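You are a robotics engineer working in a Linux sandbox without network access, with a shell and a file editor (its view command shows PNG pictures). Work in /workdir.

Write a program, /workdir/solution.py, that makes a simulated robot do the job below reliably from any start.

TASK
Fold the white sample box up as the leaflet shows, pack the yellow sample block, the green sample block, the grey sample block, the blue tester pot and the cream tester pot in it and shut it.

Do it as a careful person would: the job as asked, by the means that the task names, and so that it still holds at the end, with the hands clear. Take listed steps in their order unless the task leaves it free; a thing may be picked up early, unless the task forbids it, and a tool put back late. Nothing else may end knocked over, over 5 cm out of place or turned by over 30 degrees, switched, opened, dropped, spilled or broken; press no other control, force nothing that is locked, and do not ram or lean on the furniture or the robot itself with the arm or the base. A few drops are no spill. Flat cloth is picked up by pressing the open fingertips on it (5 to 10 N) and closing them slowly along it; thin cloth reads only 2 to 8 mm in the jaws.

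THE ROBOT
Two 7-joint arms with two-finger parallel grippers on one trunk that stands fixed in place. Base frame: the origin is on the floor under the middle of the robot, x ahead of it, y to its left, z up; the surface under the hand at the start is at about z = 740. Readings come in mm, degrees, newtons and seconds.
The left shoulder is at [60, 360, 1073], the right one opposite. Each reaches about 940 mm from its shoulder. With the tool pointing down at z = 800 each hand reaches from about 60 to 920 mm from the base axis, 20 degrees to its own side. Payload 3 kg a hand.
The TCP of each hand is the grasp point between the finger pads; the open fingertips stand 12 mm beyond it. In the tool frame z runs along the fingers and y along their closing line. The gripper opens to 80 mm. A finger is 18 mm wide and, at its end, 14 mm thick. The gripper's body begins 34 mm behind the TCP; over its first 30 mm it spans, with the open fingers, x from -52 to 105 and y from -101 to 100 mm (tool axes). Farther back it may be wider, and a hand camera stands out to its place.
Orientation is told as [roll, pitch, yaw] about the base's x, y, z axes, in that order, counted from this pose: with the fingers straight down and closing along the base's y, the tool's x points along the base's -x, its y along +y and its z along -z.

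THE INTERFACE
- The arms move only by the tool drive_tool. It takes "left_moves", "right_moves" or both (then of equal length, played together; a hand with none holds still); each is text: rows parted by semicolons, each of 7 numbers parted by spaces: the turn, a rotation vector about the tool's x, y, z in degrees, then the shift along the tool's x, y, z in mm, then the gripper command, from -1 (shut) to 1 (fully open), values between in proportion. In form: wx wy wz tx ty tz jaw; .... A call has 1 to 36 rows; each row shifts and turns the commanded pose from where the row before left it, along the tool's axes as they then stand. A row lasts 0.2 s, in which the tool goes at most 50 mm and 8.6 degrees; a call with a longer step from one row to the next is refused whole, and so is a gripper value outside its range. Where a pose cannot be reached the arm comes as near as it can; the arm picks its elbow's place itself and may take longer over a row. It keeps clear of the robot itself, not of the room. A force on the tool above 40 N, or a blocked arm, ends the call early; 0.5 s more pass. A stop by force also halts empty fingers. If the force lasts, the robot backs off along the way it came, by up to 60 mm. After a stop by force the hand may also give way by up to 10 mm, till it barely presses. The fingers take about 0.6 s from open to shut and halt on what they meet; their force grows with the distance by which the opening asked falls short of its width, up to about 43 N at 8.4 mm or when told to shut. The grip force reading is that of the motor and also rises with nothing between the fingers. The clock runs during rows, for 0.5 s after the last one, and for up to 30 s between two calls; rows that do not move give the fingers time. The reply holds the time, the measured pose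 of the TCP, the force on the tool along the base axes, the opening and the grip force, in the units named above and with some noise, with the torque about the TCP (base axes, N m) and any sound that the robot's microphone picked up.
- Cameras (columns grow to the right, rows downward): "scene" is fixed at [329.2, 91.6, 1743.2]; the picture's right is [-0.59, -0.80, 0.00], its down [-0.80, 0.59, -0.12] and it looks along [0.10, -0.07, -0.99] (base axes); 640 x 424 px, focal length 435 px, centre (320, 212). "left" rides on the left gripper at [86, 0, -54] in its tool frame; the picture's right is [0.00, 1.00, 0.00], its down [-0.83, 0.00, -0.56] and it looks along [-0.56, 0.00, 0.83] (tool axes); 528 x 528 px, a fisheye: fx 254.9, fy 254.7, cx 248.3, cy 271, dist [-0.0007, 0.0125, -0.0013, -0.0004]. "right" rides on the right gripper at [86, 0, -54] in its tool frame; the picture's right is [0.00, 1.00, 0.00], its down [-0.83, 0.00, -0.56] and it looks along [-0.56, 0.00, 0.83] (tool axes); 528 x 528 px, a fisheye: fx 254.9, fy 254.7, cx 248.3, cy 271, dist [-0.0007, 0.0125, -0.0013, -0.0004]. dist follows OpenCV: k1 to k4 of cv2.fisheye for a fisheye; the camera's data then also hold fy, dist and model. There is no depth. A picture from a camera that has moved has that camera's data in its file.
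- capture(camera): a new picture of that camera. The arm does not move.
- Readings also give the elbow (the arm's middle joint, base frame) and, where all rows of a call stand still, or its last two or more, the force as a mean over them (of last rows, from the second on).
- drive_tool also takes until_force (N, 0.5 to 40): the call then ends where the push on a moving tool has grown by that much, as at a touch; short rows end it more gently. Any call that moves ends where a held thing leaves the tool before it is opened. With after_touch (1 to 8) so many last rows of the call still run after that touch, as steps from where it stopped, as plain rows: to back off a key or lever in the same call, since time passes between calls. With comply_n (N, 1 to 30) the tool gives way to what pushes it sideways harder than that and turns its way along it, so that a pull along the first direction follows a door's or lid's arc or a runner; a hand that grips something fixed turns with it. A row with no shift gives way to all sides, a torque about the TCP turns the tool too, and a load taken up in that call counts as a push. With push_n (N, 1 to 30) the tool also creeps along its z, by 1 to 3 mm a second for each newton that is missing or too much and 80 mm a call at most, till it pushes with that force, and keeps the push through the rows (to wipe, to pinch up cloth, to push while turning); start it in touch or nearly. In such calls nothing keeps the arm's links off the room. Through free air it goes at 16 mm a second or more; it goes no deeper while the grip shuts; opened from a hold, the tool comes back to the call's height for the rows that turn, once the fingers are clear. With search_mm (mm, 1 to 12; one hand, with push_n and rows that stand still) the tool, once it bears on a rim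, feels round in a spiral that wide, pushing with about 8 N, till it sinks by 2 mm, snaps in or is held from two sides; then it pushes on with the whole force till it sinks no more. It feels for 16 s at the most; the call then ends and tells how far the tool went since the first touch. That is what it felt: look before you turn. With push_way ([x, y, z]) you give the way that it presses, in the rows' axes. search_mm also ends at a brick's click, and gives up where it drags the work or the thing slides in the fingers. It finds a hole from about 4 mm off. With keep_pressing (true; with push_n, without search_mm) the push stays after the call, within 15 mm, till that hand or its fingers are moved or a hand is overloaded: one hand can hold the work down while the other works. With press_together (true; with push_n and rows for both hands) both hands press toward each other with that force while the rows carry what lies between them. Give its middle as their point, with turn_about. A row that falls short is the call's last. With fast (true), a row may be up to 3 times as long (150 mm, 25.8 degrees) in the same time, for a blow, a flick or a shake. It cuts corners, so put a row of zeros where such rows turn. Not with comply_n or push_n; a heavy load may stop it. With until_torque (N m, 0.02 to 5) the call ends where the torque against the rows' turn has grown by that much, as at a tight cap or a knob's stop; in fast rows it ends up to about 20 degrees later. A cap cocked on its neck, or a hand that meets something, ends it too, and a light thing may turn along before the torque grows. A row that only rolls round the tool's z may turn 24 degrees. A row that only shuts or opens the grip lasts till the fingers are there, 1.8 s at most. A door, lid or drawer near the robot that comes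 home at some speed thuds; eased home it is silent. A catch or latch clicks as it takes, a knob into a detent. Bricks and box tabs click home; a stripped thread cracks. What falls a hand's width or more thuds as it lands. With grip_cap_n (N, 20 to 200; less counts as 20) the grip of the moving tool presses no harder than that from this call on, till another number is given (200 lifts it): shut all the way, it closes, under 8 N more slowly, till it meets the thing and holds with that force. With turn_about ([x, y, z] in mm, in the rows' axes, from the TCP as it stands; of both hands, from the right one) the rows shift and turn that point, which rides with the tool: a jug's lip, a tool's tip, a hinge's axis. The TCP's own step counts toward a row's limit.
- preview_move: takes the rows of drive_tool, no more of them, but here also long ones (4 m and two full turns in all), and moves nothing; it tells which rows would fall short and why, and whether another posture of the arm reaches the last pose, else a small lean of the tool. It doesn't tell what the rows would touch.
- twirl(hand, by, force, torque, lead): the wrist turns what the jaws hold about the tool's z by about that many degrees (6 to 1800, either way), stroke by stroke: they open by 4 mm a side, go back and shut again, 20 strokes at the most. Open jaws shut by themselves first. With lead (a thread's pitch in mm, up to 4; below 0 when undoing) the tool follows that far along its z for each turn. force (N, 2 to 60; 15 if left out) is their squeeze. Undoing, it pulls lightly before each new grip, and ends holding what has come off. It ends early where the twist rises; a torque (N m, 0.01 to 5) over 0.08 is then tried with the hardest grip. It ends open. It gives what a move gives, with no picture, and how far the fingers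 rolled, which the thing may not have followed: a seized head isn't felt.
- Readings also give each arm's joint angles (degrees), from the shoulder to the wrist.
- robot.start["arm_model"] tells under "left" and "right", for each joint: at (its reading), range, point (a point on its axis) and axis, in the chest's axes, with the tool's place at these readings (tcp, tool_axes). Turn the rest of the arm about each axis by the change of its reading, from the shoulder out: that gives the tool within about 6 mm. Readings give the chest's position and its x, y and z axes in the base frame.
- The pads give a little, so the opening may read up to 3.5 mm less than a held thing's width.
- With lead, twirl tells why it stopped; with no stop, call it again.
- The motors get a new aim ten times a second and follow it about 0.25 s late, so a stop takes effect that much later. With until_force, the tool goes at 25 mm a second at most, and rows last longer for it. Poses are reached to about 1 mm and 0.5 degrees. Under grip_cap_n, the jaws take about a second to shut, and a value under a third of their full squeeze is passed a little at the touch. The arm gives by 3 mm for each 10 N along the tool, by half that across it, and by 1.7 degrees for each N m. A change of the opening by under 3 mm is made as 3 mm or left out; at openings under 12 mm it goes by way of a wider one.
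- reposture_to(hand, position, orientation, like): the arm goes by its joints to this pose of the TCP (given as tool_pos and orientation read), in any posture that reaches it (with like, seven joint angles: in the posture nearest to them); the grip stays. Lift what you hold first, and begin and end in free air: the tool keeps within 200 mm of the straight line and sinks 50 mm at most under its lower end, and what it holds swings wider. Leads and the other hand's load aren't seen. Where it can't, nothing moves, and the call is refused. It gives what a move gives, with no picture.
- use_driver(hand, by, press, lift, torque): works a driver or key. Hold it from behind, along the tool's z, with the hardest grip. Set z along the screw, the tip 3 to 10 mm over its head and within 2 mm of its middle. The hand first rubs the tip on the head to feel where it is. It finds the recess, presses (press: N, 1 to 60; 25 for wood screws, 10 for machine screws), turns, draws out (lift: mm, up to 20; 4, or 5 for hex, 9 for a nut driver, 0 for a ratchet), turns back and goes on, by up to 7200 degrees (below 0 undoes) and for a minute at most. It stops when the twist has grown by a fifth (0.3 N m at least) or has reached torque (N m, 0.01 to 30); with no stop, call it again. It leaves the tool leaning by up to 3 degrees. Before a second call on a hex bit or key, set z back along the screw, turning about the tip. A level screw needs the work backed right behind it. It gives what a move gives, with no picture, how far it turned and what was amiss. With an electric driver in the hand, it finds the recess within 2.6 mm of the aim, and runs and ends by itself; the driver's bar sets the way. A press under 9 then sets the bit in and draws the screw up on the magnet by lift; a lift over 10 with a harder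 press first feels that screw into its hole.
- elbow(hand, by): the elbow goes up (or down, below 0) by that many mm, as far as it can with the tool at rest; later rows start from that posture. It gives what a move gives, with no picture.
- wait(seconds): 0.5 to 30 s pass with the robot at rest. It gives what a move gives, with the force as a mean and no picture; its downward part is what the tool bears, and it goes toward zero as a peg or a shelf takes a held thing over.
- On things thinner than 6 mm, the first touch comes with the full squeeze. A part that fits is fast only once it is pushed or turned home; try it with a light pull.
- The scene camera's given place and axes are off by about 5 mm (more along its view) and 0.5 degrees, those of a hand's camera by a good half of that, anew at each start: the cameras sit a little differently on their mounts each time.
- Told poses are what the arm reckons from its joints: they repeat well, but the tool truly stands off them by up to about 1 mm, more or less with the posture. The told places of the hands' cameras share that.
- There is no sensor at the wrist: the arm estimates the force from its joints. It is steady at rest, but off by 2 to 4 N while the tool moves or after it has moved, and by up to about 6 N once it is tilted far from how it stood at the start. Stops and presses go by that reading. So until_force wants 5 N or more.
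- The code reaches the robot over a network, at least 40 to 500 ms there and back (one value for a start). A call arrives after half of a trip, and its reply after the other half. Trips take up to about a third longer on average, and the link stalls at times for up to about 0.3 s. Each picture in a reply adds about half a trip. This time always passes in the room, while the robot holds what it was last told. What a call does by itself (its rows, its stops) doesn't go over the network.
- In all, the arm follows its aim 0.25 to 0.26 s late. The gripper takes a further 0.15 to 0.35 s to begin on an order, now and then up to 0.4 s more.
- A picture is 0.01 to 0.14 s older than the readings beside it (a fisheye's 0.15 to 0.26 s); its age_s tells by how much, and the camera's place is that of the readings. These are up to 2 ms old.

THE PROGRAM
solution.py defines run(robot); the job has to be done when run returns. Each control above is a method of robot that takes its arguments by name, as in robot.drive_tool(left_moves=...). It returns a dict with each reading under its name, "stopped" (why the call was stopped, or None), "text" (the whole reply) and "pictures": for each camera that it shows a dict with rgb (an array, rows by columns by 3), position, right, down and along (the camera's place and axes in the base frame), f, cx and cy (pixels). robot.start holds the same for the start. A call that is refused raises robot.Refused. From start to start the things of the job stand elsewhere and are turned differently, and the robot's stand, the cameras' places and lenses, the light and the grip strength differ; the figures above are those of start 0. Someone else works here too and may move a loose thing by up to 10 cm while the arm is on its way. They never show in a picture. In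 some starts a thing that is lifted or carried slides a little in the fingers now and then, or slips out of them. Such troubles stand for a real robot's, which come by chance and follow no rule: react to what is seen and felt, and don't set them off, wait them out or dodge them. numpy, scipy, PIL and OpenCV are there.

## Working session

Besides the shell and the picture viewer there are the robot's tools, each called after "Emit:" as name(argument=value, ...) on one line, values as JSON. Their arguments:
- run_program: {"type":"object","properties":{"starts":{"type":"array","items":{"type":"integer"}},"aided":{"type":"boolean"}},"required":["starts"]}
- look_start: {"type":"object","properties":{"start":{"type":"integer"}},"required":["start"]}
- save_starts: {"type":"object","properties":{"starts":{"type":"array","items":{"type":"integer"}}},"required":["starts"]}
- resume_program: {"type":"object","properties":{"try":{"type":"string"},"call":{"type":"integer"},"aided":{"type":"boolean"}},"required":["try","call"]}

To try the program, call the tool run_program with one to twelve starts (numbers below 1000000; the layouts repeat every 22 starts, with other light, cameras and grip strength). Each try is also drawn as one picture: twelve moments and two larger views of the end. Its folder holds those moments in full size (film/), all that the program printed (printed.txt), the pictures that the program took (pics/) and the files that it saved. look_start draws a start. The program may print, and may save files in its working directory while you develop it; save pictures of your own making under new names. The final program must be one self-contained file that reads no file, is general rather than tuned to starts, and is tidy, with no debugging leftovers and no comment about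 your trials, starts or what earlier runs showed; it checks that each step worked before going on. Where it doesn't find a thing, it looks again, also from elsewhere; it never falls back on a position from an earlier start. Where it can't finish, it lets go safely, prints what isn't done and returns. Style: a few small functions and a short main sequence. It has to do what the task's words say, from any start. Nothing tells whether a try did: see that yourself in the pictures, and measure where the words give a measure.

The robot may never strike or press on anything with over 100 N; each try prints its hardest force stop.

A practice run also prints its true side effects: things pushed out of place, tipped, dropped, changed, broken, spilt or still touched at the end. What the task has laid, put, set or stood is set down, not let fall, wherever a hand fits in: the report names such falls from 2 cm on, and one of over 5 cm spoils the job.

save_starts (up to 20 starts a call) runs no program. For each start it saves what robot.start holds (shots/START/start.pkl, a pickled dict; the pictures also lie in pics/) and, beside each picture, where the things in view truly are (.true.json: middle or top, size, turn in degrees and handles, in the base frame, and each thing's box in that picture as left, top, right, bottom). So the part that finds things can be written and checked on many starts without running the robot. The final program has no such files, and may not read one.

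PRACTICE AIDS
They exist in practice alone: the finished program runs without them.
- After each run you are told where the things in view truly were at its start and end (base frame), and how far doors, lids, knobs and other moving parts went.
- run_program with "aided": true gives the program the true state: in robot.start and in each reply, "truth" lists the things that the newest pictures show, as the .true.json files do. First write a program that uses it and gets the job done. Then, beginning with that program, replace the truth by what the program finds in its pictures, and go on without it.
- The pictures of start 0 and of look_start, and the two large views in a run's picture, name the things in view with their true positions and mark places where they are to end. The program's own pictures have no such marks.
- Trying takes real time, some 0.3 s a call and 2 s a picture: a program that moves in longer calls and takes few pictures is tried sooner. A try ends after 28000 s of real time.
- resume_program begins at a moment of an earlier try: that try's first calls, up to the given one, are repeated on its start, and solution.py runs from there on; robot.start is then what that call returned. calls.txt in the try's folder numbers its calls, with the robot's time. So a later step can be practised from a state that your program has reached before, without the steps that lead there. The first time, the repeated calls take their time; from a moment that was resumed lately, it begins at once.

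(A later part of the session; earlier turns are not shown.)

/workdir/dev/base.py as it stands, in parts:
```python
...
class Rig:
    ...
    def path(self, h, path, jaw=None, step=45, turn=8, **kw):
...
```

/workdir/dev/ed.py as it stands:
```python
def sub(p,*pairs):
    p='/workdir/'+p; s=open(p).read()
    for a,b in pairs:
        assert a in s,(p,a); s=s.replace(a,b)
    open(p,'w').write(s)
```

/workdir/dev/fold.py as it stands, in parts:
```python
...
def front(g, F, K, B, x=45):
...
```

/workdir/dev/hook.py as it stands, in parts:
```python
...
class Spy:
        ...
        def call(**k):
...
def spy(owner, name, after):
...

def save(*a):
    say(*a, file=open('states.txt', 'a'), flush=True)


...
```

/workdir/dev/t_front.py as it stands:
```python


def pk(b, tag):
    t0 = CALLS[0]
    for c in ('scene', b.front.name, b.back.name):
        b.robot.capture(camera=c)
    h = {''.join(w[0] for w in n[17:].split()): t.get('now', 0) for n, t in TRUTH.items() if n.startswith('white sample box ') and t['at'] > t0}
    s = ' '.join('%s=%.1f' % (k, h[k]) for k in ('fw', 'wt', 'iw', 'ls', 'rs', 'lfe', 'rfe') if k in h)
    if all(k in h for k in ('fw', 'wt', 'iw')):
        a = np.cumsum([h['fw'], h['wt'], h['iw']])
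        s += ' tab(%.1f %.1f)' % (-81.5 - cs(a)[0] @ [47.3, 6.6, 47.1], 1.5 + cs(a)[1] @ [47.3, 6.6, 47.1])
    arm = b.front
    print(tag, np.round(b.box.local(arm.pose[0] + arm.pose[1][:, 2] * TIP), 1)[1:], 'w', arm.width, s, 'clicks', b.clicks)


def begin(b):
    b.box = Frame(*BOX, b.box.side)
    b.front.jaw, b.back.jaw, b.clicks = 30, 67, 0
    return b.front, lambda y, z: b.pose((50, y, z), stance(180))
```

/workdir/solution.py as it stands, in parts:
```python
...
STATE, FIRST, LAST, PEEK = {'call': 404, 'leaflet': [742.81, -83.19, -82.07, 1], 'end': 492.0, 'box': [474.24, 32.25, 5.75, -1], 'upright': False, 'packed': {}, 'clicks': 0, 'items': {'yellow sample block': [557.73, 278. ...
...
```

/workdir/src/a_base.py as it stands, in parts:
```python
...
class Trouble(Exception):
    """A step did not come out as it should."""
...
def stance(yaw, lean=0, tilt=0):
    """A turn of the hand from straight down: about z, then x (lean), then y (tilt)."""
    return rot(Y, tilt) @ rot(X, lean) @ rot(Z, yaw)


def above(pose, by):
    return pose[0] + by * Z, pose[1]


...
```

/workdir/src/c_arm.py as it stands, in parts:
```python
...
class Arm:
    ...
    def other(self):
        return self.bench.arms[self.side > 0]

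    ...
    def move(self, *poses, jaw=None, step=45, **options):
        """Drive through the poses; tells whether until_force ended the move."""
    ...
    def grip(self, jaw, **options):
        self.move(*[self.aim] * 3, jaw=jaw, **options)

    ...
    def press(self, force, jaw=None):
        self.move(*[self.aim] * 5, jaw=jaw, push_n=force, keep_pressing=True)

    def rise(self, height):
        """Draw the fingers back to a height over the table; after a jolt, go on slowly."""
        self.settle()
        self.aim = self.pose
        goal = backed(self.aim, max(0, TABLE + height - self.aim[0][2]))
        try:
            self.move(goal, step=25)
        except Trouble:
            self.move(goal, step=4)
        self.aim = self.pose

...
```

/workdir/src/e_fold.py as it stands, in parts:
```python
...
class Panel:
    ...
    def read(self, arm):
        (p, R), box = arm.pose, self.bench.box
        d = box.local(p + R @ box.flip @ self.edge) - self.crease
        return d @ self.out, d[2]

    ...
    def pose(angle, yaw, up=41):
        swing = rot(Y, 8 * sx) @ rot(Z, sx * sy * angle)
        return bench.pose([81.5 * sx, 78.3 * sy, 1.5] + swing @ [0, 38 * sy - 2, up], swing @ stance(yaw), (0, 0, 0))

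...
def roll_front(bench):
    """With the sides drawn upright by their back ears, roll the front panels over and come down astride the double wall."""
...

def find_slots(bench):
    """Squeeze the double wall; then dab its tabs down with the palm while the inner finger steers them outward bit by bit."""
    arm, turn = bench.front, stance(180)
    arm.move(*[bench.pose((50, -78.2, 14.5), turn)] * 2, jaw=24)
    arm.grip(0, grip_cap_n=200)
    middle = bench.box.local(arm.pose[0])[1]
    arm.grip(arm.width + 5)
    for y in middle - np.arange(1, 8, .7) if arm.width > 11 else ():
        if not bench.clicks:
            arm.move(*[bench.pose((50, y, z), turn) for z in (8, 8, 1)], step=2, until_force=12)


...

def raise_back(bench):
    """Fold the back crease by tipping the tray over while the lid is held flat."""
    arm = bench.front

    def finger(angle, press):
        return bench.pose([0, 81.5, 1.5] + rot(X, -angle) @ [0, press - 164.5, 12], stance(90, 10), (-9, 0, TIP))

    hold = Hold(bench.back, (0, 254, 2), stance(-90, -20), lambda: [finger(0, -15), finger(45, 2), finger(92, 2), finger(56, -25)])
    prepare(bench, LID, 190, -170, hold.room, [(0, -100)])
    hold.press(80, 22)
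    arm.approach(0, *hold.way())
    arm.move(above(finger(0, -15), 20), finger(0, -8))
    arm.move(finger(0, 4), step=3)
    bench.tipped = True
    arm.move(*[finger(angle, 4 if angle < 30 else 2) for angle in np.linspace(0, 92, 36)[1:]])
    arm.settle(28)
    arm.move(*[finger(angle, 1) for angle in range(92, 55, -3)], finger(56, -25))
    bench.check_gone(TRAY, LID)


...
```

```bash
cd /workdir && cat runs/086_start21/log.txt | cut -c1-200; cut -c1-100 runs/086_start21/replies.txt
```

```text
low [-68.1   4.3] w 30.0 fw=88.7 wt=97.4 iw=61.1 ls=91.7 rs=90.0 tab(-57.8 4.7) clicks 0
squeezed [-77.2   5.4] w 15.7 fw=89.2 wt=71.6 iw=101.9 ls=91.8 rs=91.5 tab(-69.9 4.2) clicks 0
loose [-80.6   5.8] w 14.0 fw=89.7 wt=73.7 iw=105.1 ls=91.7 rs=91.6 lfe=89.6 rfe=89.6 tab(-74.2 3.6) clicks 0
    >> call 418 ['heard: click, click']
squeezed [-80.2   4.9] w 9.2 fw=90.1 wt=81.2 iw=99.3 ls=91.7 rs=91.6 lfe=89.6 rfe=89.6 tab(-75.4 2.7) clicks 2
loose [-80.6   4.8] w 14.3 fw=89.5 wt=81.3 iw=97.7 ls=91.7 rs=91.6 lfe=89.6 rfe=89.6 tab(-74.2 2.8) clicks 2
405 test:1436 F(49.5 -68.1 4.3) w30.0 f[0 5 5] B(1.3 77.6 44.2) w65.8 f[0 2 23] 
409 test:1439 F(47.6 -77.2 5.4) w15.7 f[-3 5 8] B(2.1 77.4 44.6) w66.1 f[2 2 24] 
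413 test:1441 F(48.2 -80.2 5.6) w9.0 f[-7 -6 22] B(2.2 77.4 44.5) w65.8 f[2 2 24] 
414 test:1442 F(48.9 -80.6 5.8) w14.0 f[-1 0 -2] B(2.2 77.3 44.5) w65.8 f[1 3 24] 
418 test:1439 F(49.1 -80.2 4.9) w9.2 f[-1 -3 6] B(2.2 77.4 44.5) w65.8 f[1 2 24] 
422 test:1441 F(49.2 -80.1 4.9) w9.2 f[-4 -7 19] B(2.2 77.4 44.5) w65.8 f[2 3 24] 
423 test:1442 F(49.8 -80.6 4.8) w14.3 f[0 1 0] B(2.2 77.3 44.5) w65.8 f[1 3 24] 
```

```bash
cd /workdir
python3 - <<'EOF'
import sys; sys.path.insert(0,'dev')
from ed import sub
s=open('src/e_fold.py').read()
a=s.index('def find_slots(bench):'); b=s.index('def raise_back(bench):')
new='''def press_tabs(bench):
    """Press the wall top with the palm and squeeze the wall in turn, while the other hand tries the sides a little in and out."""
    arm, lowest = bench.front, bench.back.pose[0][2]

    def palm(z):
        return bench.pose((50, -78.2, z), stance(180))

    arm.move(*[palm(14.5)] * 4, jaw=0, grip_cap_n=200)
    for ease in (1.3, 1.3, 2.3, 3.5, .6, .6, 1.8, 6) if arm.width > 6 else ():
        with suppress(Trouble):
            bench.back.hover(lowest + ease)
            arm.grip(arm.width + 5)
            arm.move(palm(6), palm(0), palm(0), step=2)
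            if bench.clicks:
                return
            arm.move(palm(3))
            arm.grip(0)


def fold_front(bench):
    if not bench.clicks:
        roll_front(bench)
        press_tabs(bench)
        bench.back.press(15)
        bench.front.grip(30)
        bench.front.rise(130)
    if not bench.clicks:
        raise Trouble('the tabs did not click home')


'''
open('src/e_fold.py','w').write(s[:a]+new+s[b:])
sub('src/c_arm.py',('''    def rise(self, height):''','''    def hover(self, z):
        """Bring the hand to a height by its readings, whatever it has been pressing on."""
        for _ in range(12):
            if abs(z - self.pose[0][2]) > .4:
                self.move(above(self.aim, 1.3 * (z - self.pose[0][2])))

    def rise(self, height):'''))
h=open('dev/hook.py').read()
t=open('dev/t_front.py').read()
pk=t[:t.index('def begin')]
h=h.replace('\n\ndef save(*a):',pk+'''for _n in ('grip', 'move'):
    spy(Arm, _n, lambda r, a, *k, _n=_n: PEEK and a is getattr(a.bench, 'front', 0) and traceback.extract_stack()[-3].name == 'press_tabs' and (_n == 'grip' or len(k) > 1) and pk(a.bench, '  %s B%.1f' % (_n, a.other.pose[0][2] - 752)))


def save(*a):''')
open('dev/hook.py','w').write(h)
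open('dev/t_front.py','w').write('\n\n'+t[t.index('def begin'):])
EOF
cat > /tmp/t1.py <<'EOF'


def test(b):
    arm, at = begin(b)
    press_tabs(b)
    b.back.press(15)
    arm.grip(30)
    arm.rise(130)
    pk(b, 'end')
EOF
PEEK=1 dev/mkt 84:21 "(474.1,32.0,5.9)" /tmp/t1.py
```

```text
(no output)
```

Emit:
resume_program(try="084_start21", call=454, aided=true)

```text
start 21: the program ran to its end; ended at 1094 s after 84 calls; force stops 1, the hardest at 40 N; side effects: sample box right back ear is still touched; sample box left back ear is still touched; picture: runs/087_start21/film.png
truly, at the start (base frame, mm): white sample box middle [441.0, -51.0, 741.0], turned 159.0 degrees; yellow sample block middle [570.0, 179.0, 749.0], turned -111.0 degrees; white sample box inside top [440.0, -52.0, 743.0], turned 159.0 degrees; green sample block middle [633.0, 22.0, 751.0], turned 135.0 degrees; grey sample block middle [620.0, -140.0, 749.0], turned -78.0 degrees; blue tester pot middle [590.0, -207.0, 749.0], turned -85.0 degrees; cream tester pot middle [626.0, 102.0, 749.0], turned 24.0 degrees; white sample box left lid wing middle [455.0, -279.0, 741.0], turned to 0.0 degrees (shut 90.0, open 0.0); sprayer pump barrel middle [854.0, 343.0, 815.0], turned -60.0 degrees; white sample box left back ear middle [501.0, -186.0, 741.0], turned to 0.0 degrees (shut 90.0, open 0.0); orange scrap tray middle [590.0, 430.0, 752.0], turned -90.0 degrees; white sample box inner wall middle [498.0, 97.0, 741.0], turned to -0.0 degrees (shut 90.0, open 0.0); white sample box lid middle [367.0, -242.0, 741.0], turned to -0.0 degrees (shut 90.0, open 0.0); white sample box wall top middle [488.0, 72.0, 741.0], turned to -0.0 degrees (shut 90.0, open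 0.0); white sample box left front ear middle [577.0, 12.0, 741.0], turned to -0.0 degrees (shut 90.0, open 0.0); white sample box lid flap middle [333.0, -332.0, 741.0], turned to 0.0 degrees (shut 90.0, open 0.0)
truly, at the end (base frame, mm): white sample box middle [474.0, 31.0, 741.0], turned -174.0 degrees; yellow sample block middle [557.0, 279.0, 749.0], turned -82.0 degrees; white sample box inside top [474.0, 29.0, 743.0], turned -174.0 degrees; green sample block middle [647.0, 242.0, 749.0], turned -172.0 degrees; grey sample block middle [700.0, -125.0, 749.0], turned 9.0 degrees; cream tester pot middle [662.0, 148.0, 749.0], turned 20.0 degrees; white sample box left back ear middle [537.0, -43.0, 765.0], turned to 86.7 degrees (shut 90.0, open 0.0); white sample box back wall middle [485.0, -74.0, 741.0], turned to 0.0 degrees (shut 90.0, open 0.0); white sample box right back ear middle [427.0, -56.0, 765.0], turned to 83.5 degrees (shut 90.0, open 0.0); white sample box wall top middle [465.0, 109.0, 789.0], turned to 81.2 degrees (shut 90.0, open 0.0); white sample box left front ear middle [517.0, 114.0, 765.0], turned to 89.6 degrees (shut 90.0, open 0.0); white sample box inner wall middle [466.0, 105.0, 766.0], turned to 97.8 degrees (shut 90.0, open 0.0); white sample box front wall middle [465.0, 112.0, 765.0], turned to 89.5 degrees (shut 90.0, open 0.0); white sample box left side middle [555.0, 39.0, 765.0], turned to 89.9 degrees (shut 90.0, open 0.0); white sample box right side middle [392.0, 22.0, 765.0], turned to 89.6 degrees (shut 90.0, open 0.0); white sample box lid middle [495.0, -173.0, 742.0], turned to -0.0 degrees (shut 90.0, open 0.0)
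truly, parts that move: white sample box left lid wing turns from 90 (shut) to 0 (open) degrees: 0 at the start, 0 to 0.1 on the way, 0.1 at the end; white sample box left back ear turns from 90 (shut) to 0 (open) degrees: 0 at the start, 0 to 96 on the way, 86.7 at the end; white sample box inner wall turns from 90 (shut) to 0 (open) degrees: -0 at the start, -0 to 110.9 on the way, 97.8 at the end; white sample box lid turns from 90 (shut) to 0 (open) degrees: -0 at the start, -0 to -0 on the way, -0 at the end; white sample box wall top turns from 90 (shut) to 0 (open) degrees: -0 at the start, -0 to 97.6 on the way, 81.2 at the end; white sample box left front ear turns from 90 (shut) to 0 (open) degrees: -0 at the start, -0 to 89.7 on the way, 89.6 at the end; white sample box lid flap turns from 90 (shut) to 0 (open) degrees: 0 at the start, 0 to 0 on the way, 0 at the end; white sample box front wall turns from 90 (shut) to 0 (open) degrees: 88.5 at the start, 88.5 to 90.3 on the way, 89.5 at the end
```

```bash
cd /workdir && cat runs/087_start21/log.txt | cut -c1-200; cut -c1-100 runs/087_start21/replies.txt | head -20
```

```text
  move B44.2 [-79.2  14.2] w 9.0 fw=90.0 wt=69.3 iw=110.8 ls=91.9 rs=91.6 lfe=89.6 rfe=89.6 tab(-75.4 4.0) clicks 0
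  grip B45.2 [-78.7  14.2] w 14.3 fw=89.4 wt=70.6 iw=103.4 ls=91.8 rs=91.7 lfe=89.6 rfe=89.6 tab(-70.4 4.3) clicks 0
  move B45.2 [-78.8   5.7] w 14.6 fw=89.3 wt=71.1 iw=102.7 ls=91.8 rs=91.8 tab(-70.2 4.3) clicks 0
  grip B45.2 [-80.8   5.9] w 9.0 fw=90.0 wt=70.2 iw=109.9 ls=91.8 rs=91.8 lfe=89.6 rfe=89.6 tab(-75.4 3.9) clicks 0
  grip B45.2 [-80.7   5.9] w 14.3 fw=89.5 wt=70.0 iw=105.1 ls=91.8 rs=91.8 lfe=89.6 rfe=89.6 tab(-71.3 4.2) clicks 0
  move B45.2 [-79.7   5.6] w 14.0 fw=89.6 wt=70.7 iw=104.0 ls=91.9 rs=91.9 lfe=89.6 tab(-70.9 4.2) clicks 0
    !! call 438 ['grip:327', 'g:1349'] stopped in row 1 (left hand): the force on the tool passed its limit a [] [-28, 49, 51, 126, -67, 40, -102] [-33, 58, 66, 126, -73, 50, -15]
  grip B46.8 [-80.8   6. ] w 15.1 fw=89.2 wt=71.6 iw=101.3 ls=91.3 rs=91.6 lfe=89.6 tab(-69.5 4.3) clicks 0
  move B46.8 [-77.7   5.7] w 15.1 fw=89.2 wt=71.7 iw=101.3 ls=89.6 rs=91.0 lfe=89.6 tab(-69.5 4.3) clicks 0
  grip B46.8 [-77.9   5.8] w 9.0 fw=90.0 wt=70.8 iw=109.4 ls=89.6 rs=90.8 lfe=89.6 rfe=89.6 tab(-75.4 3.9) clicks 0
  grip B48.1 [-77.8   5.9] w 14.0 fw=89.8 wt=69.7 iw=108.5 ls=89.5 rs=90.7 lfe=89.6 rfe=89.6 tab(-73.8 4.0) clicks 0
  move B48.1 [-77.2   5.7] w 14.0 fw=89.9 wt=69.9 iw=108.2 ls=88.3 rs=88.3 lfe=89.7 rfe=89.6 tab(-73.7 4.0) clicks 0
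  grip B48.1 [-77.3   5.8] w 9.2 fw=89.8 wt=73.8 iw=106.5 ls=88.5 rs=88.5 lfe=89.6 rfe=89.6 tab(-75.4 3.6) clicks 0
  grip B45.1 [-77.3   6.1] w 14.3 fw=89.6 wt=74.9 iw=103.9 ls=89.7 rs=90.7 lfe=89.6 rfe=89.6 tab(-74.2 3.5) clicks 0
    >> call 478 ['heard: click, click']
  move B45.1 [-77.1   4.6] w 14.3 fw=90.1 wt=81.2 iw=97.9 ls=89.9 rs=90.6 lfe=89.7 rfe=89.7 tab(-74.2 2.7) clicks 2
end [-77.8 113.4] w 30.2 fw=89.5 wt=81.2 iw=97.8 ls=89.9 rs=89.6 lfe=89.6 rfe=89.6 tab(-74.2 2.8) clicks 2
405 press_tabs:1121 F(48.9 -79.2 14.2) w9.0 f[-1 3 3] B(2.0 77.3 44.1) w66.1 f[1 1 23] 
409 hover:347 F(49.0 -79.2 14.2) w9.0 f[-1 3 3] B(2.4 77.4 44.4) w67.2 f[3 1 19] 
410 hover:347 F(49.0 -79.2 14.2) w9.0 f[-1 3 2] B(2.4 77.4 44.4) w67.2 f[2 2 18] 
411 hover:347 F(49.0 -79.2 14.2) w9.0 f[-1 2 5] B(2.4 77.5 44.6) w67.2 f[3 1 13] 
412 hover:347 F(49.0 -79.1 14.2) w9.0 f[-1 2 5] B(2.2 78.2 44.8) w67.2 f[3 1 11] 
413 hover:347 F(49.1 -79.1 14.2) w9.0 f[-1 3 2] B(2.1 78.3 44.8) w67.2 f[3 2 9] 
414 hover:347 F(49.2 -79.1 14.2) w9.0 f[-1 2 5] B(2.0 78.3 44.9) w67.2 f[3 2 9] 
415 hover:347 F(49.2 -79.1 14.2) w9.0 f[-1 2 5] B(1.7 78.6 45.2) w67.2 f[3 2 6] 
416 press_tabs:1125 F(48.9 -78.7 14.2) w14.3 f[-1 3 0] B(1.3 78.4 45.2) w67.2 f[1 2 6] 
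420 press_tabs:1126 F(49.7 -78.8 5.7) w14.6 f[-4 -1 21] B(1.0 78.4 45.1) w67.5 f[1 2 6] 
424 press_tabs:1129 F(49.7 -78.7 5.7) w14.6 f[-2 1 13] B(0.8 78.5 45.1) w67.5 f[1 2 6] 
425 press_tabs:1130 F(49.7 -80.8 5.9) w9.0 f[-3 -4 14] B(0.6 78.6 45.2) w67.2 f[0 3 6] 
429 press_tabs:1125 F(49.5 -80.7 5.9) w14.3 f[0 1 -1] B(0.6 78.6 45.2) w67.5 f[0 3 7] 
433 press_tabs:1126 F(49.9 -79.7 5.6) w14.0 f[-3 -4 19] B(0.6 78.6 45.2) w67.2 f[0 2 6] 
437 press_tabs:1129 F(49.8 -79.8 5.6) w14.0 f[-2 -3 12] B(0.6 78.6 45.2) w67.2 f[0 3 6] 
438 press_tabs:1130 F(50.5 -80.9 5.7) w9.0 f[1 1 -2] B(0.5 78.7 45.8) w67.2 f[0 3 2] stopped in row 
439 hover:347 F(50.5 -80.8 5.7) w9.0 f[0 0 -2] B(0.4 78.6 46.8) w67.2 f[-1 3 1] 
440 press_tabs:1125 F(50.6 -80.8 6.0) w15.1 f[-1 1 -1] B(0.5 78.5 46.8) w67.2 f[-1 3 1] 
444 press_tabs:1126 F(50.4 -77.7 5.7) w15.1 f[-3 -4 14] B(0.2 78.5 47.0) w67.2 f[0 3 1] 
448 press_tabs:1129 F(50.4 -77.7 5.7) w15.1 f[-2 -2 7] B(0.3 78.5 46.9) w67.2 f[-1 3 1] 
```

```bash
cd /workdir && wc -l src/*.py && cat src/e_fold.py
```

```text
   93 src/a_base.py
  123 src/b_eye.py
  235 src/c_arm.py
  482 src/d_bench.py
  335 src/e_fold.py
 1268 total
# ---------------------------------------------------------------- folding

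class Panel:
    """A panel of the blank and the finger edge that folds it, in the upright plane across its crease."""

    def __init__(self, bench, crease, out, width, turn, wedge=0, edge=None):
        self.bench, self.width = bench, width
        self.crease, self.out = np.array([*crease, 0.0]), np.array([*out, 0.0])
        self.turn = rot(np.cross(Z, self.out), wedge) @ turn
        self.edge = np.array(edge or (low_corner(turn), -14 * np.sign(turn[:, 1] @ self.out), TIP))

    def at(self, u, z):
        return self.bench.pose(self.crease + self.out * u + Z * z, self.turn, self.edge)

    def behind(self, angle, radius):
        c, s = cs(angle)
        return self.at(radius * c + 1.5 * s, 1.5 + radius * s - 1.5 * c)

    def read(self, arm):
        (p, R), box = arm.pose, self.bench.box
        d = box.local(p + R @ box.flip @ self.edge) - self.crease
        return d @ self.out, d[2]

    def sweep(self, peak):
        """The outermost poses of a fold."""
        return [self.at(self.width + 8, 3), self.behind(peak, self.width - 9), self.at(15, self.width + 15)]

    def lifting(self, low, end):
        L = self.width
        return [self.at(L + 8, 3)] + [self.at((L - 4) * cs(a)[0], max(3, (L - 3) * cs(a)[1] - low - a / 18)) for a in range(10, end + 1, 7)]


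def scoop(arm, panel, give, more):
    """Press on a flat panel's cut edge and lift it by friction, so that a finger can get under it."""
    L, give = panel.width, give + .4 * arm.bench.attempt
    arm.move(panel.at(L + 7, 60))
    arm.grip(0, grip_cap_n=200)
    arm.move(panel.at(L + 7, 5))
    arm.move(panel.at(L + 7, -2), step=2)
    floor, aim = panel.read(arm)[1] - 1, L + 1.5 - give
    for _ in range(4):
        arm.move(panel.at(aim, floor), step=3)
        edge = panel.read(arm)[0]
        load = edge - aim
        if edge < L - 9:
            return arm.move(panel.at(L + 8, 3), step=10)
        if -.3 < load - give < 1:
            break
        aim -= 1.1 * (give - load)

    def arc(angle):
        c, s = cs(angle)
        press = load + more * np.interp(angle, (0, 10, 22, 40), (0, 1, 1, -1))
        return panel.at(edge - L + (L - press) * c, floor + (L - press + press * c) * s)

    c, s = cs(45)
    arm.move(*map(arc, np.r_[np.arange(0, 20, 85 / L), np.arange(20, 47, 170 / L)]))
    note('scoop', floor + 1, edge - L, load, np.hypot(*np.subtract(panel.read(arm), (edge - L, 0))) - L)
    arm.move(panel.at((L + 6) * c, (L + 6) * s), panel.at(L + 8, (L + 6) * s), step=10)


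def overbend(arm, panel, peak, dwell):
    """Push a lifted panel past upright and hold it there, since the card springs back."""
    L = panel.width
    way = panel.lifting(6, 80) + [panel.behind(a, L - 9) for a in [*range(90, peak, 8), peak]]
    arm.move(way[0])
    arm.move(*way[1:], step=8)
    arm.settle(dwell)
    arm.move(*[panel.behind(a, L - 9) for a in range(peak, 70, -20)], panel.at(15, L + 15), step=15)


def stands(arm, panel):
    """Feel with a pinch whether a panel stands upright."""
    over, astride = (arm.bench.pose(panel.crease + 3 * panel.out + (panel.width + z) * Z, panel.turn) for z in (18, -12))
    arm.move(over)
    arm.grip(44)
    arm.move(astride, step=10)
    with suppress(Trouble):
        arm.grip(0, grip_cap_n=20)
    found = arm.has_card()
    arm.grip(26)
    arm.move(over)
    return found


def fold_up(hold, lying, lifted, preload, peak, dwell):
    """Fold a flat panel upright with the free hand."""
    arm = hold.arm.other
    hold.follow()
    arm.approach(0, *hold.way())
    if not (arm.bench.attempt and stands(arm, lifted)):
        scoop(arm, lying, *preload)
        hold.follow()
        overbend(arm, lifted, peak, dwell)
        if not stands(arm, lifted):
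            raise Trouble('the card did not fold')


def half(shape, s):
    return shape[shape[:, 0] * s > 0]


def fold_side(bench, s):
    """Either hand may hold while the other folds, whichever leaves room."""
    def recipe(holder, k):
        lying, lifted = (Panel(bench, (81.5 * s, -28 * k), (s, 0), 47, stance(90 * k, 15 * k), wedge) for wedge in (-3, 0))
        hold = Hold(holder, (-31 * s, 59 * k, 3), stance(-90 * k, -5 * k), lambda: [lying.at(54, 0), *lifted.sweep(153)])
        return min(hold.room(), 30) - 5 * (k < 0), hold, lying, lifted

    def best():
        return max(recipe(bench.back, 1), recipe(bench.front, -1), key=lambda found: found[0])

    shape = np.vstack([LID, FRONT, SIDES if s < 0 else half(SIDES, s)])
    prepare(bench, shape, 200 - 45 * s, -25, lambda: best()[0], [(150 * s, -28), (150 * s, 28)])
    _, hold, lying, lifted = best()
    hold.press(57 - 7 * s)
    fold_up(hold, lying, lifted, (5.5, 2.5), 153, 28)


def fold_ear(bench, sx, sy):
    """Pinch an ear and turn it about its crease."""
    arm, holder = (bench.front, bench.back)[::-sy]

    def pose(angle, yaw, up=41):
        swing = rot(Y, 8 * sx) @ rot(Z, sx * sy * angle)
        return bench.pose([81.5 * sx, 78.3 * sy, 1.5] + swing @ [0, 38 * sy - 2, up], swing @ stance(yaw), (0, 0, 0))

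    def way(yaw):
        return [pose(angle, yaw) for angle in (0, 49, 98, 146, 85)]

    def best_yaw():
        return max((90, -90), key=lambda yaw: arm.plan(*way(yaw))[1])

    hold = Hold(holder, (0, 30 - 180 * sy, 3), stance(90 * sy, 10 * sy), lambda: way(best_yaw()))
    prepare(bench, np.vstack([LID, FRONT]), 185, -5, hold.room)
    hold.press(80)
    hold.follow()
    yaw = best_yaw()
    arm.approach(50, *way(yaw))
    arm.move(pose(0, yaw), step=20)
    arm.pinch()
    arm.move(*[pose(angle, yaw) for angle in np.linspace(0, 146, 20)[1:]])
    arm.settle(10)
    if not arm.has_card():
        raise Trouble('the ear slipped out of the fingers')
    arm.move(*[pose(angle, yaw) for angle in np.linspace(146, 85, 9)[1:]])
    arm.grip(25)
    arm.move(pose(85, yaw, 75))


def roll_front(bench):
    """With the sides drawn upright by their back ears, roll the front panels over and come down astride the double wall."""
    arm, turn = bench.front, stance(180)

    def finger(angle, back):
        (c, s), (c2, s2) = cs(angle), cs(2 * angle)
        return bench.pose((50, -81.5 + 6.6 * s + 33 * s2 - 1.5 * c2 - back, 48.8 + 6.6 * c + 33 * c2 + 1.5 * s2), turn)

    lying, wall = Panel(bench, (50, -112.5), (0, -1), 70, stance(180, 0, 6), -2), Panel(bench, (50, -81.5), (0, -1), 101, turn)
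    hold = Hold(bench.back, (0, 90, 48), stance(-90, -3), lambda: [lying.at(77, 0), finger(35, 14), finger(72, 15)])
    prepare(bench, np.vstack([LID, FRONT]), 185, -5, hold.room, [(50, -205)])
    hold.press(78, 20)
    with suppress(Trouble):
        bench.back.press(20, 67)
    bench.back.press(24)
    arm.approach(0, *hold.way())
    scoop(arm, lying, 5, 2)
    for low, end in ((10, 66), (15, 87)):
        arm.move(wall.at(109, 60), wall.at(109, 6), step=20)
        arm.move(wall.at(108, 3), wall.at(105, 1.3), wall.at(97, 1.3), *wall.lifting(low, end)[2:], step=8)
    arm.move(*[finger(angle, 14) for angle in range(20, 40, 5)], step=8)
    for jaw in (16, 32, 50):
        arm.move(*[finger(35, 14 + jaw / 2)] * 3, jaw=jaw)
    for angle, jaw in ((42, 50), (48, 52), (54, 51), (60, 41), (66, 35), (72, 30)):
        with suppress(Trouble):
            arm.move(*[finger(angle, jaw / 2)] * 3, jaw=jaw)
    with suppress(Trouble):
        arm.move(bench.pose((50, -68.4, 12.5), turn), step=4)


def press_tabs(bench):
    """Press the wall top with the palm and squeeze the wall in turn, while the other hand tries the sides a little in and out."""
    arm, lowest = bench.front, bench.back.pose[0][2]

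    def palm(z):
        return bench.pose((50, -78.2, z), stance(180))

    arm.move(*[palm(14.5)] * 4, jaw=0, grip_cap_n=200)
    for ease in (1.3, 1.3, 2.3, 3.5, .6, .6, 1.8, 6) if arm.width > 6 else ():
        with suppress(Trouble):
            bench.back.hover(lowest + ease)
            arm.grip(arm.width + 5)
            arm.move(palm(6), palm(0), palm(0), step=2)
            if bench.clicks:
                return
            arm.move(palm(3))
            arm.grip(0)


def fold_front(bench):
    if not bench.clicks:
        roll_front(bench)
        press_tabs(bench)
        bench.back.press(15)
        bench.front.grip(30)
        bench.front.rise(130)
    if not bench.clicks:
        raise Trouble('the tabs did not click home')


def raise_back(bench):
    """Fold the back crease by tipping the tray over while the lid is held flat."""
    arm = bench.front

    def finger(angle, press):
        return bench.pose([0, 81.5, 1.5] + rot(X, -angle) @ [0, press - 164.5, 12], stance(90, 10), (-9, 0, TIP))

    hold = Hold(bench.back, (0, 254, 2), stance(-90, -20), lambda: [finger(0, -15), finger(45, 2), finger(92, 2), finger(56, -25)])
    prepare(bench, LID, 190, -170, hold.room, [(0, -100)])
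    hold.press(80, 22)
    arm.approach(0, *hold.way())
    arm.move(above(finger(0, -15), 20), finger(0, -8))
    arm.move(finger(0, 4), step=3)
    bench.tipped = True
    arm.move(*[finger(angle, 4 if angle < 30 else 2) for angle in np.linspace(0, 92, 36)[1:]])
    arm.settle(28)
    arm.move(*[finger(angle, 1) for angle in range(92, 55, -3)], finger(56, -25))
    bench.check_gone(TRAY, LID)


def fold_flap(bench):
    """Bend the flap only a little: its spring against the front wall is what keeps the lid shut."""
    lying = Panel(bench, (0, 281.3), (0, 1), 39, stance(0, 0, 8), -3)
    lifted = Panel(bench, (0, 281.3), (0, 1), 39, stance(-90, -8), edge=(-9, 0, TIP))
    hold = Hold(bench.front, (0, 147, 2), stance(90), lambda: [lying.at(46, 0), *lifted.sweep(96)])
    prepare(bench, LID, 190, -170, hold.room, [(0, 343)])
    hold.press(80, 28)
    hold.follow()
    bench.back.approach(0, *hold.way())
    scoop(bench.back, lying, 4.5, 1.5)
    hold.follow()
    overbend(bench.back, lifted, 96, .5)
    bench.check_gone(FLAP, WINGS)


def fold_wing(bench, s):
    lying, lifted = (Panel(bench, (77 * s, 255), (s, 0), 38, stance(-90, -15), wedge) for wedge in (-3, 0))
    hold = Hold(bench.front, (-10 * s, 147, 2), stance(90), lambda: [lying.at(45, 0), *lifted.sweep(160)])
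    prepare(bench, WINGS if s < 0 else half(WINGS, s), 195 - 40 * s, -170, hold.room, [(137 * s, 244)])
    hold.press(70, 28)
    fold_up(hold, lying, lifted, (5, 1.5), 160, 15)


def set_upright(bench):
    box = prepare(bench, BENT_FLAP, 195, -170, lambda: bench.front.room_for(righting(bench, 40)))
    if not bench.upright:
        carry_tray(bench, box, 40)
        bench.find_box(TRAY)
    if not bench.upright:
        raise Trouble('the box still lies on its lid')


def shut(bench):
    """Swing the lid over, steer its flap in behind the front wall and press it level."""
    front, back = bench.front, bench.back

    def lid(angle):
        c, s = cs(angle)
        hinge, radius, up = (1.5, 195 + angle / 12, 22) if angle <= 70 else (1.5, 179, 0)
        if angle > 90:
            hinge, radius = 48.3, np.interp(angle, (94, 118), (132, 92))
        return bench.pose((0, 81.5 + radius * c + 1.5 * s, hinge + radius * s - 1.5 * c), stance(-90, -20), (-9, 0, TIP - up))

    def flap(angle, radius=38, back=0):
        (c, s), (c2, s2) = cs(22), cs(angle)
        return bench.pose((0, 81.5 - 153 * c - radius * c2 - back, 48.3 + 153 * s - radius * s2), stance(90, 24), (-9, 0, TIP - 8))

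    hold = Hold(front, (0, -80, 51), stance(90, 28), lambda: [*map(lid, range(26, 160, 26))])
    prepare(bench, TRAY, 190, -120, hold.room)
    hold.press(70, 10)
    back.go(bench.pose((0, 340, 190), stance(-90, -20)), *map(lid, range(26, 183, 26)))
    back.move(lid(26), jaw=0)
    back.move(*map(lid, range(30, 132, 4)), step=15)
    front.rise(68)
    front.move(flap(0, 90), jaw=60)
    back.move(*map(lid, [*range(134, 159, 4), 159]), step=15)
    front.move(flap(26, 70), flap(26, 45), step=15)
    front.move(flap(26, 39), *map(flap, range(29, 88, 3)), step=3)
    for angle, way in ((161, 1), (163, 3), (165, 5), (167, 6.5), (169, 8)):
        back.move(lid(angle), step=1.5)
        front.move(flap(86, 38, way), step=3)
    front.move(flap(86, 38, 20), step=3)
    front.move(flap(0, 130))
    back.move(*map(lid, range(170, 183)))
    back.settle(20)
    back.move(above(back.aim, 25), step=2)
    bench.survey()
    inside = bench.box.origin + grid((-63, 63, 7), (-63, 63, 7), (0, 0, 1))
    if any(fit_item(bench.views, name, inside, 3) for name in ('yellow sample block', 'blue tester pot')):
        raise Trouble('the lid did not stay shut')


# ---------------------------------------------------------------- the job

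def steps():
    """The job as (what is done, function, arguments), in the leaflet's order."""
    return [('find the blank', get_ready),
            *[('fold a side up', fold_side, s) for s in (-1, 1)],
            *[('fold an ear in', fold_ear, sx, sy) for sy in (-1, 1) for sx in (1, -1)],
            ('fold the front wall', fold_front),
            ('fold the back wall up', raise_back),
            ('fold the flap in', fold_flap),
            *[('fold a wing in', fold_wing, s) for s in (-1, 1)],
            ('set the box on its base', set_upright),
            *[('pack a sample', pack, count) for count in range(len(COLOURS))],
            ('shut the lid', shut)]


def insist(bench, step, *arguments):
    """Do a step, and begin it again from a new look when it goes wrong."""
    for bench.attempt in range(5):
        try:
            step(bench, *arguments)
            return True
        except (Trouble, bench.robot.Refused) as trouble:
            print('Trouble:', trouble)
    return False


def run(robot):
    bench, todo = Bench(robot), steps()
    while todo and insist(bench, *todo[0][1:]):
        todo.pop(0)
    insist(bench, Bench.rest)
    print('Not done: ' + ', '.join(step[0] for step in todo) if todo else 'The box is folded, packed and shut.')
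```

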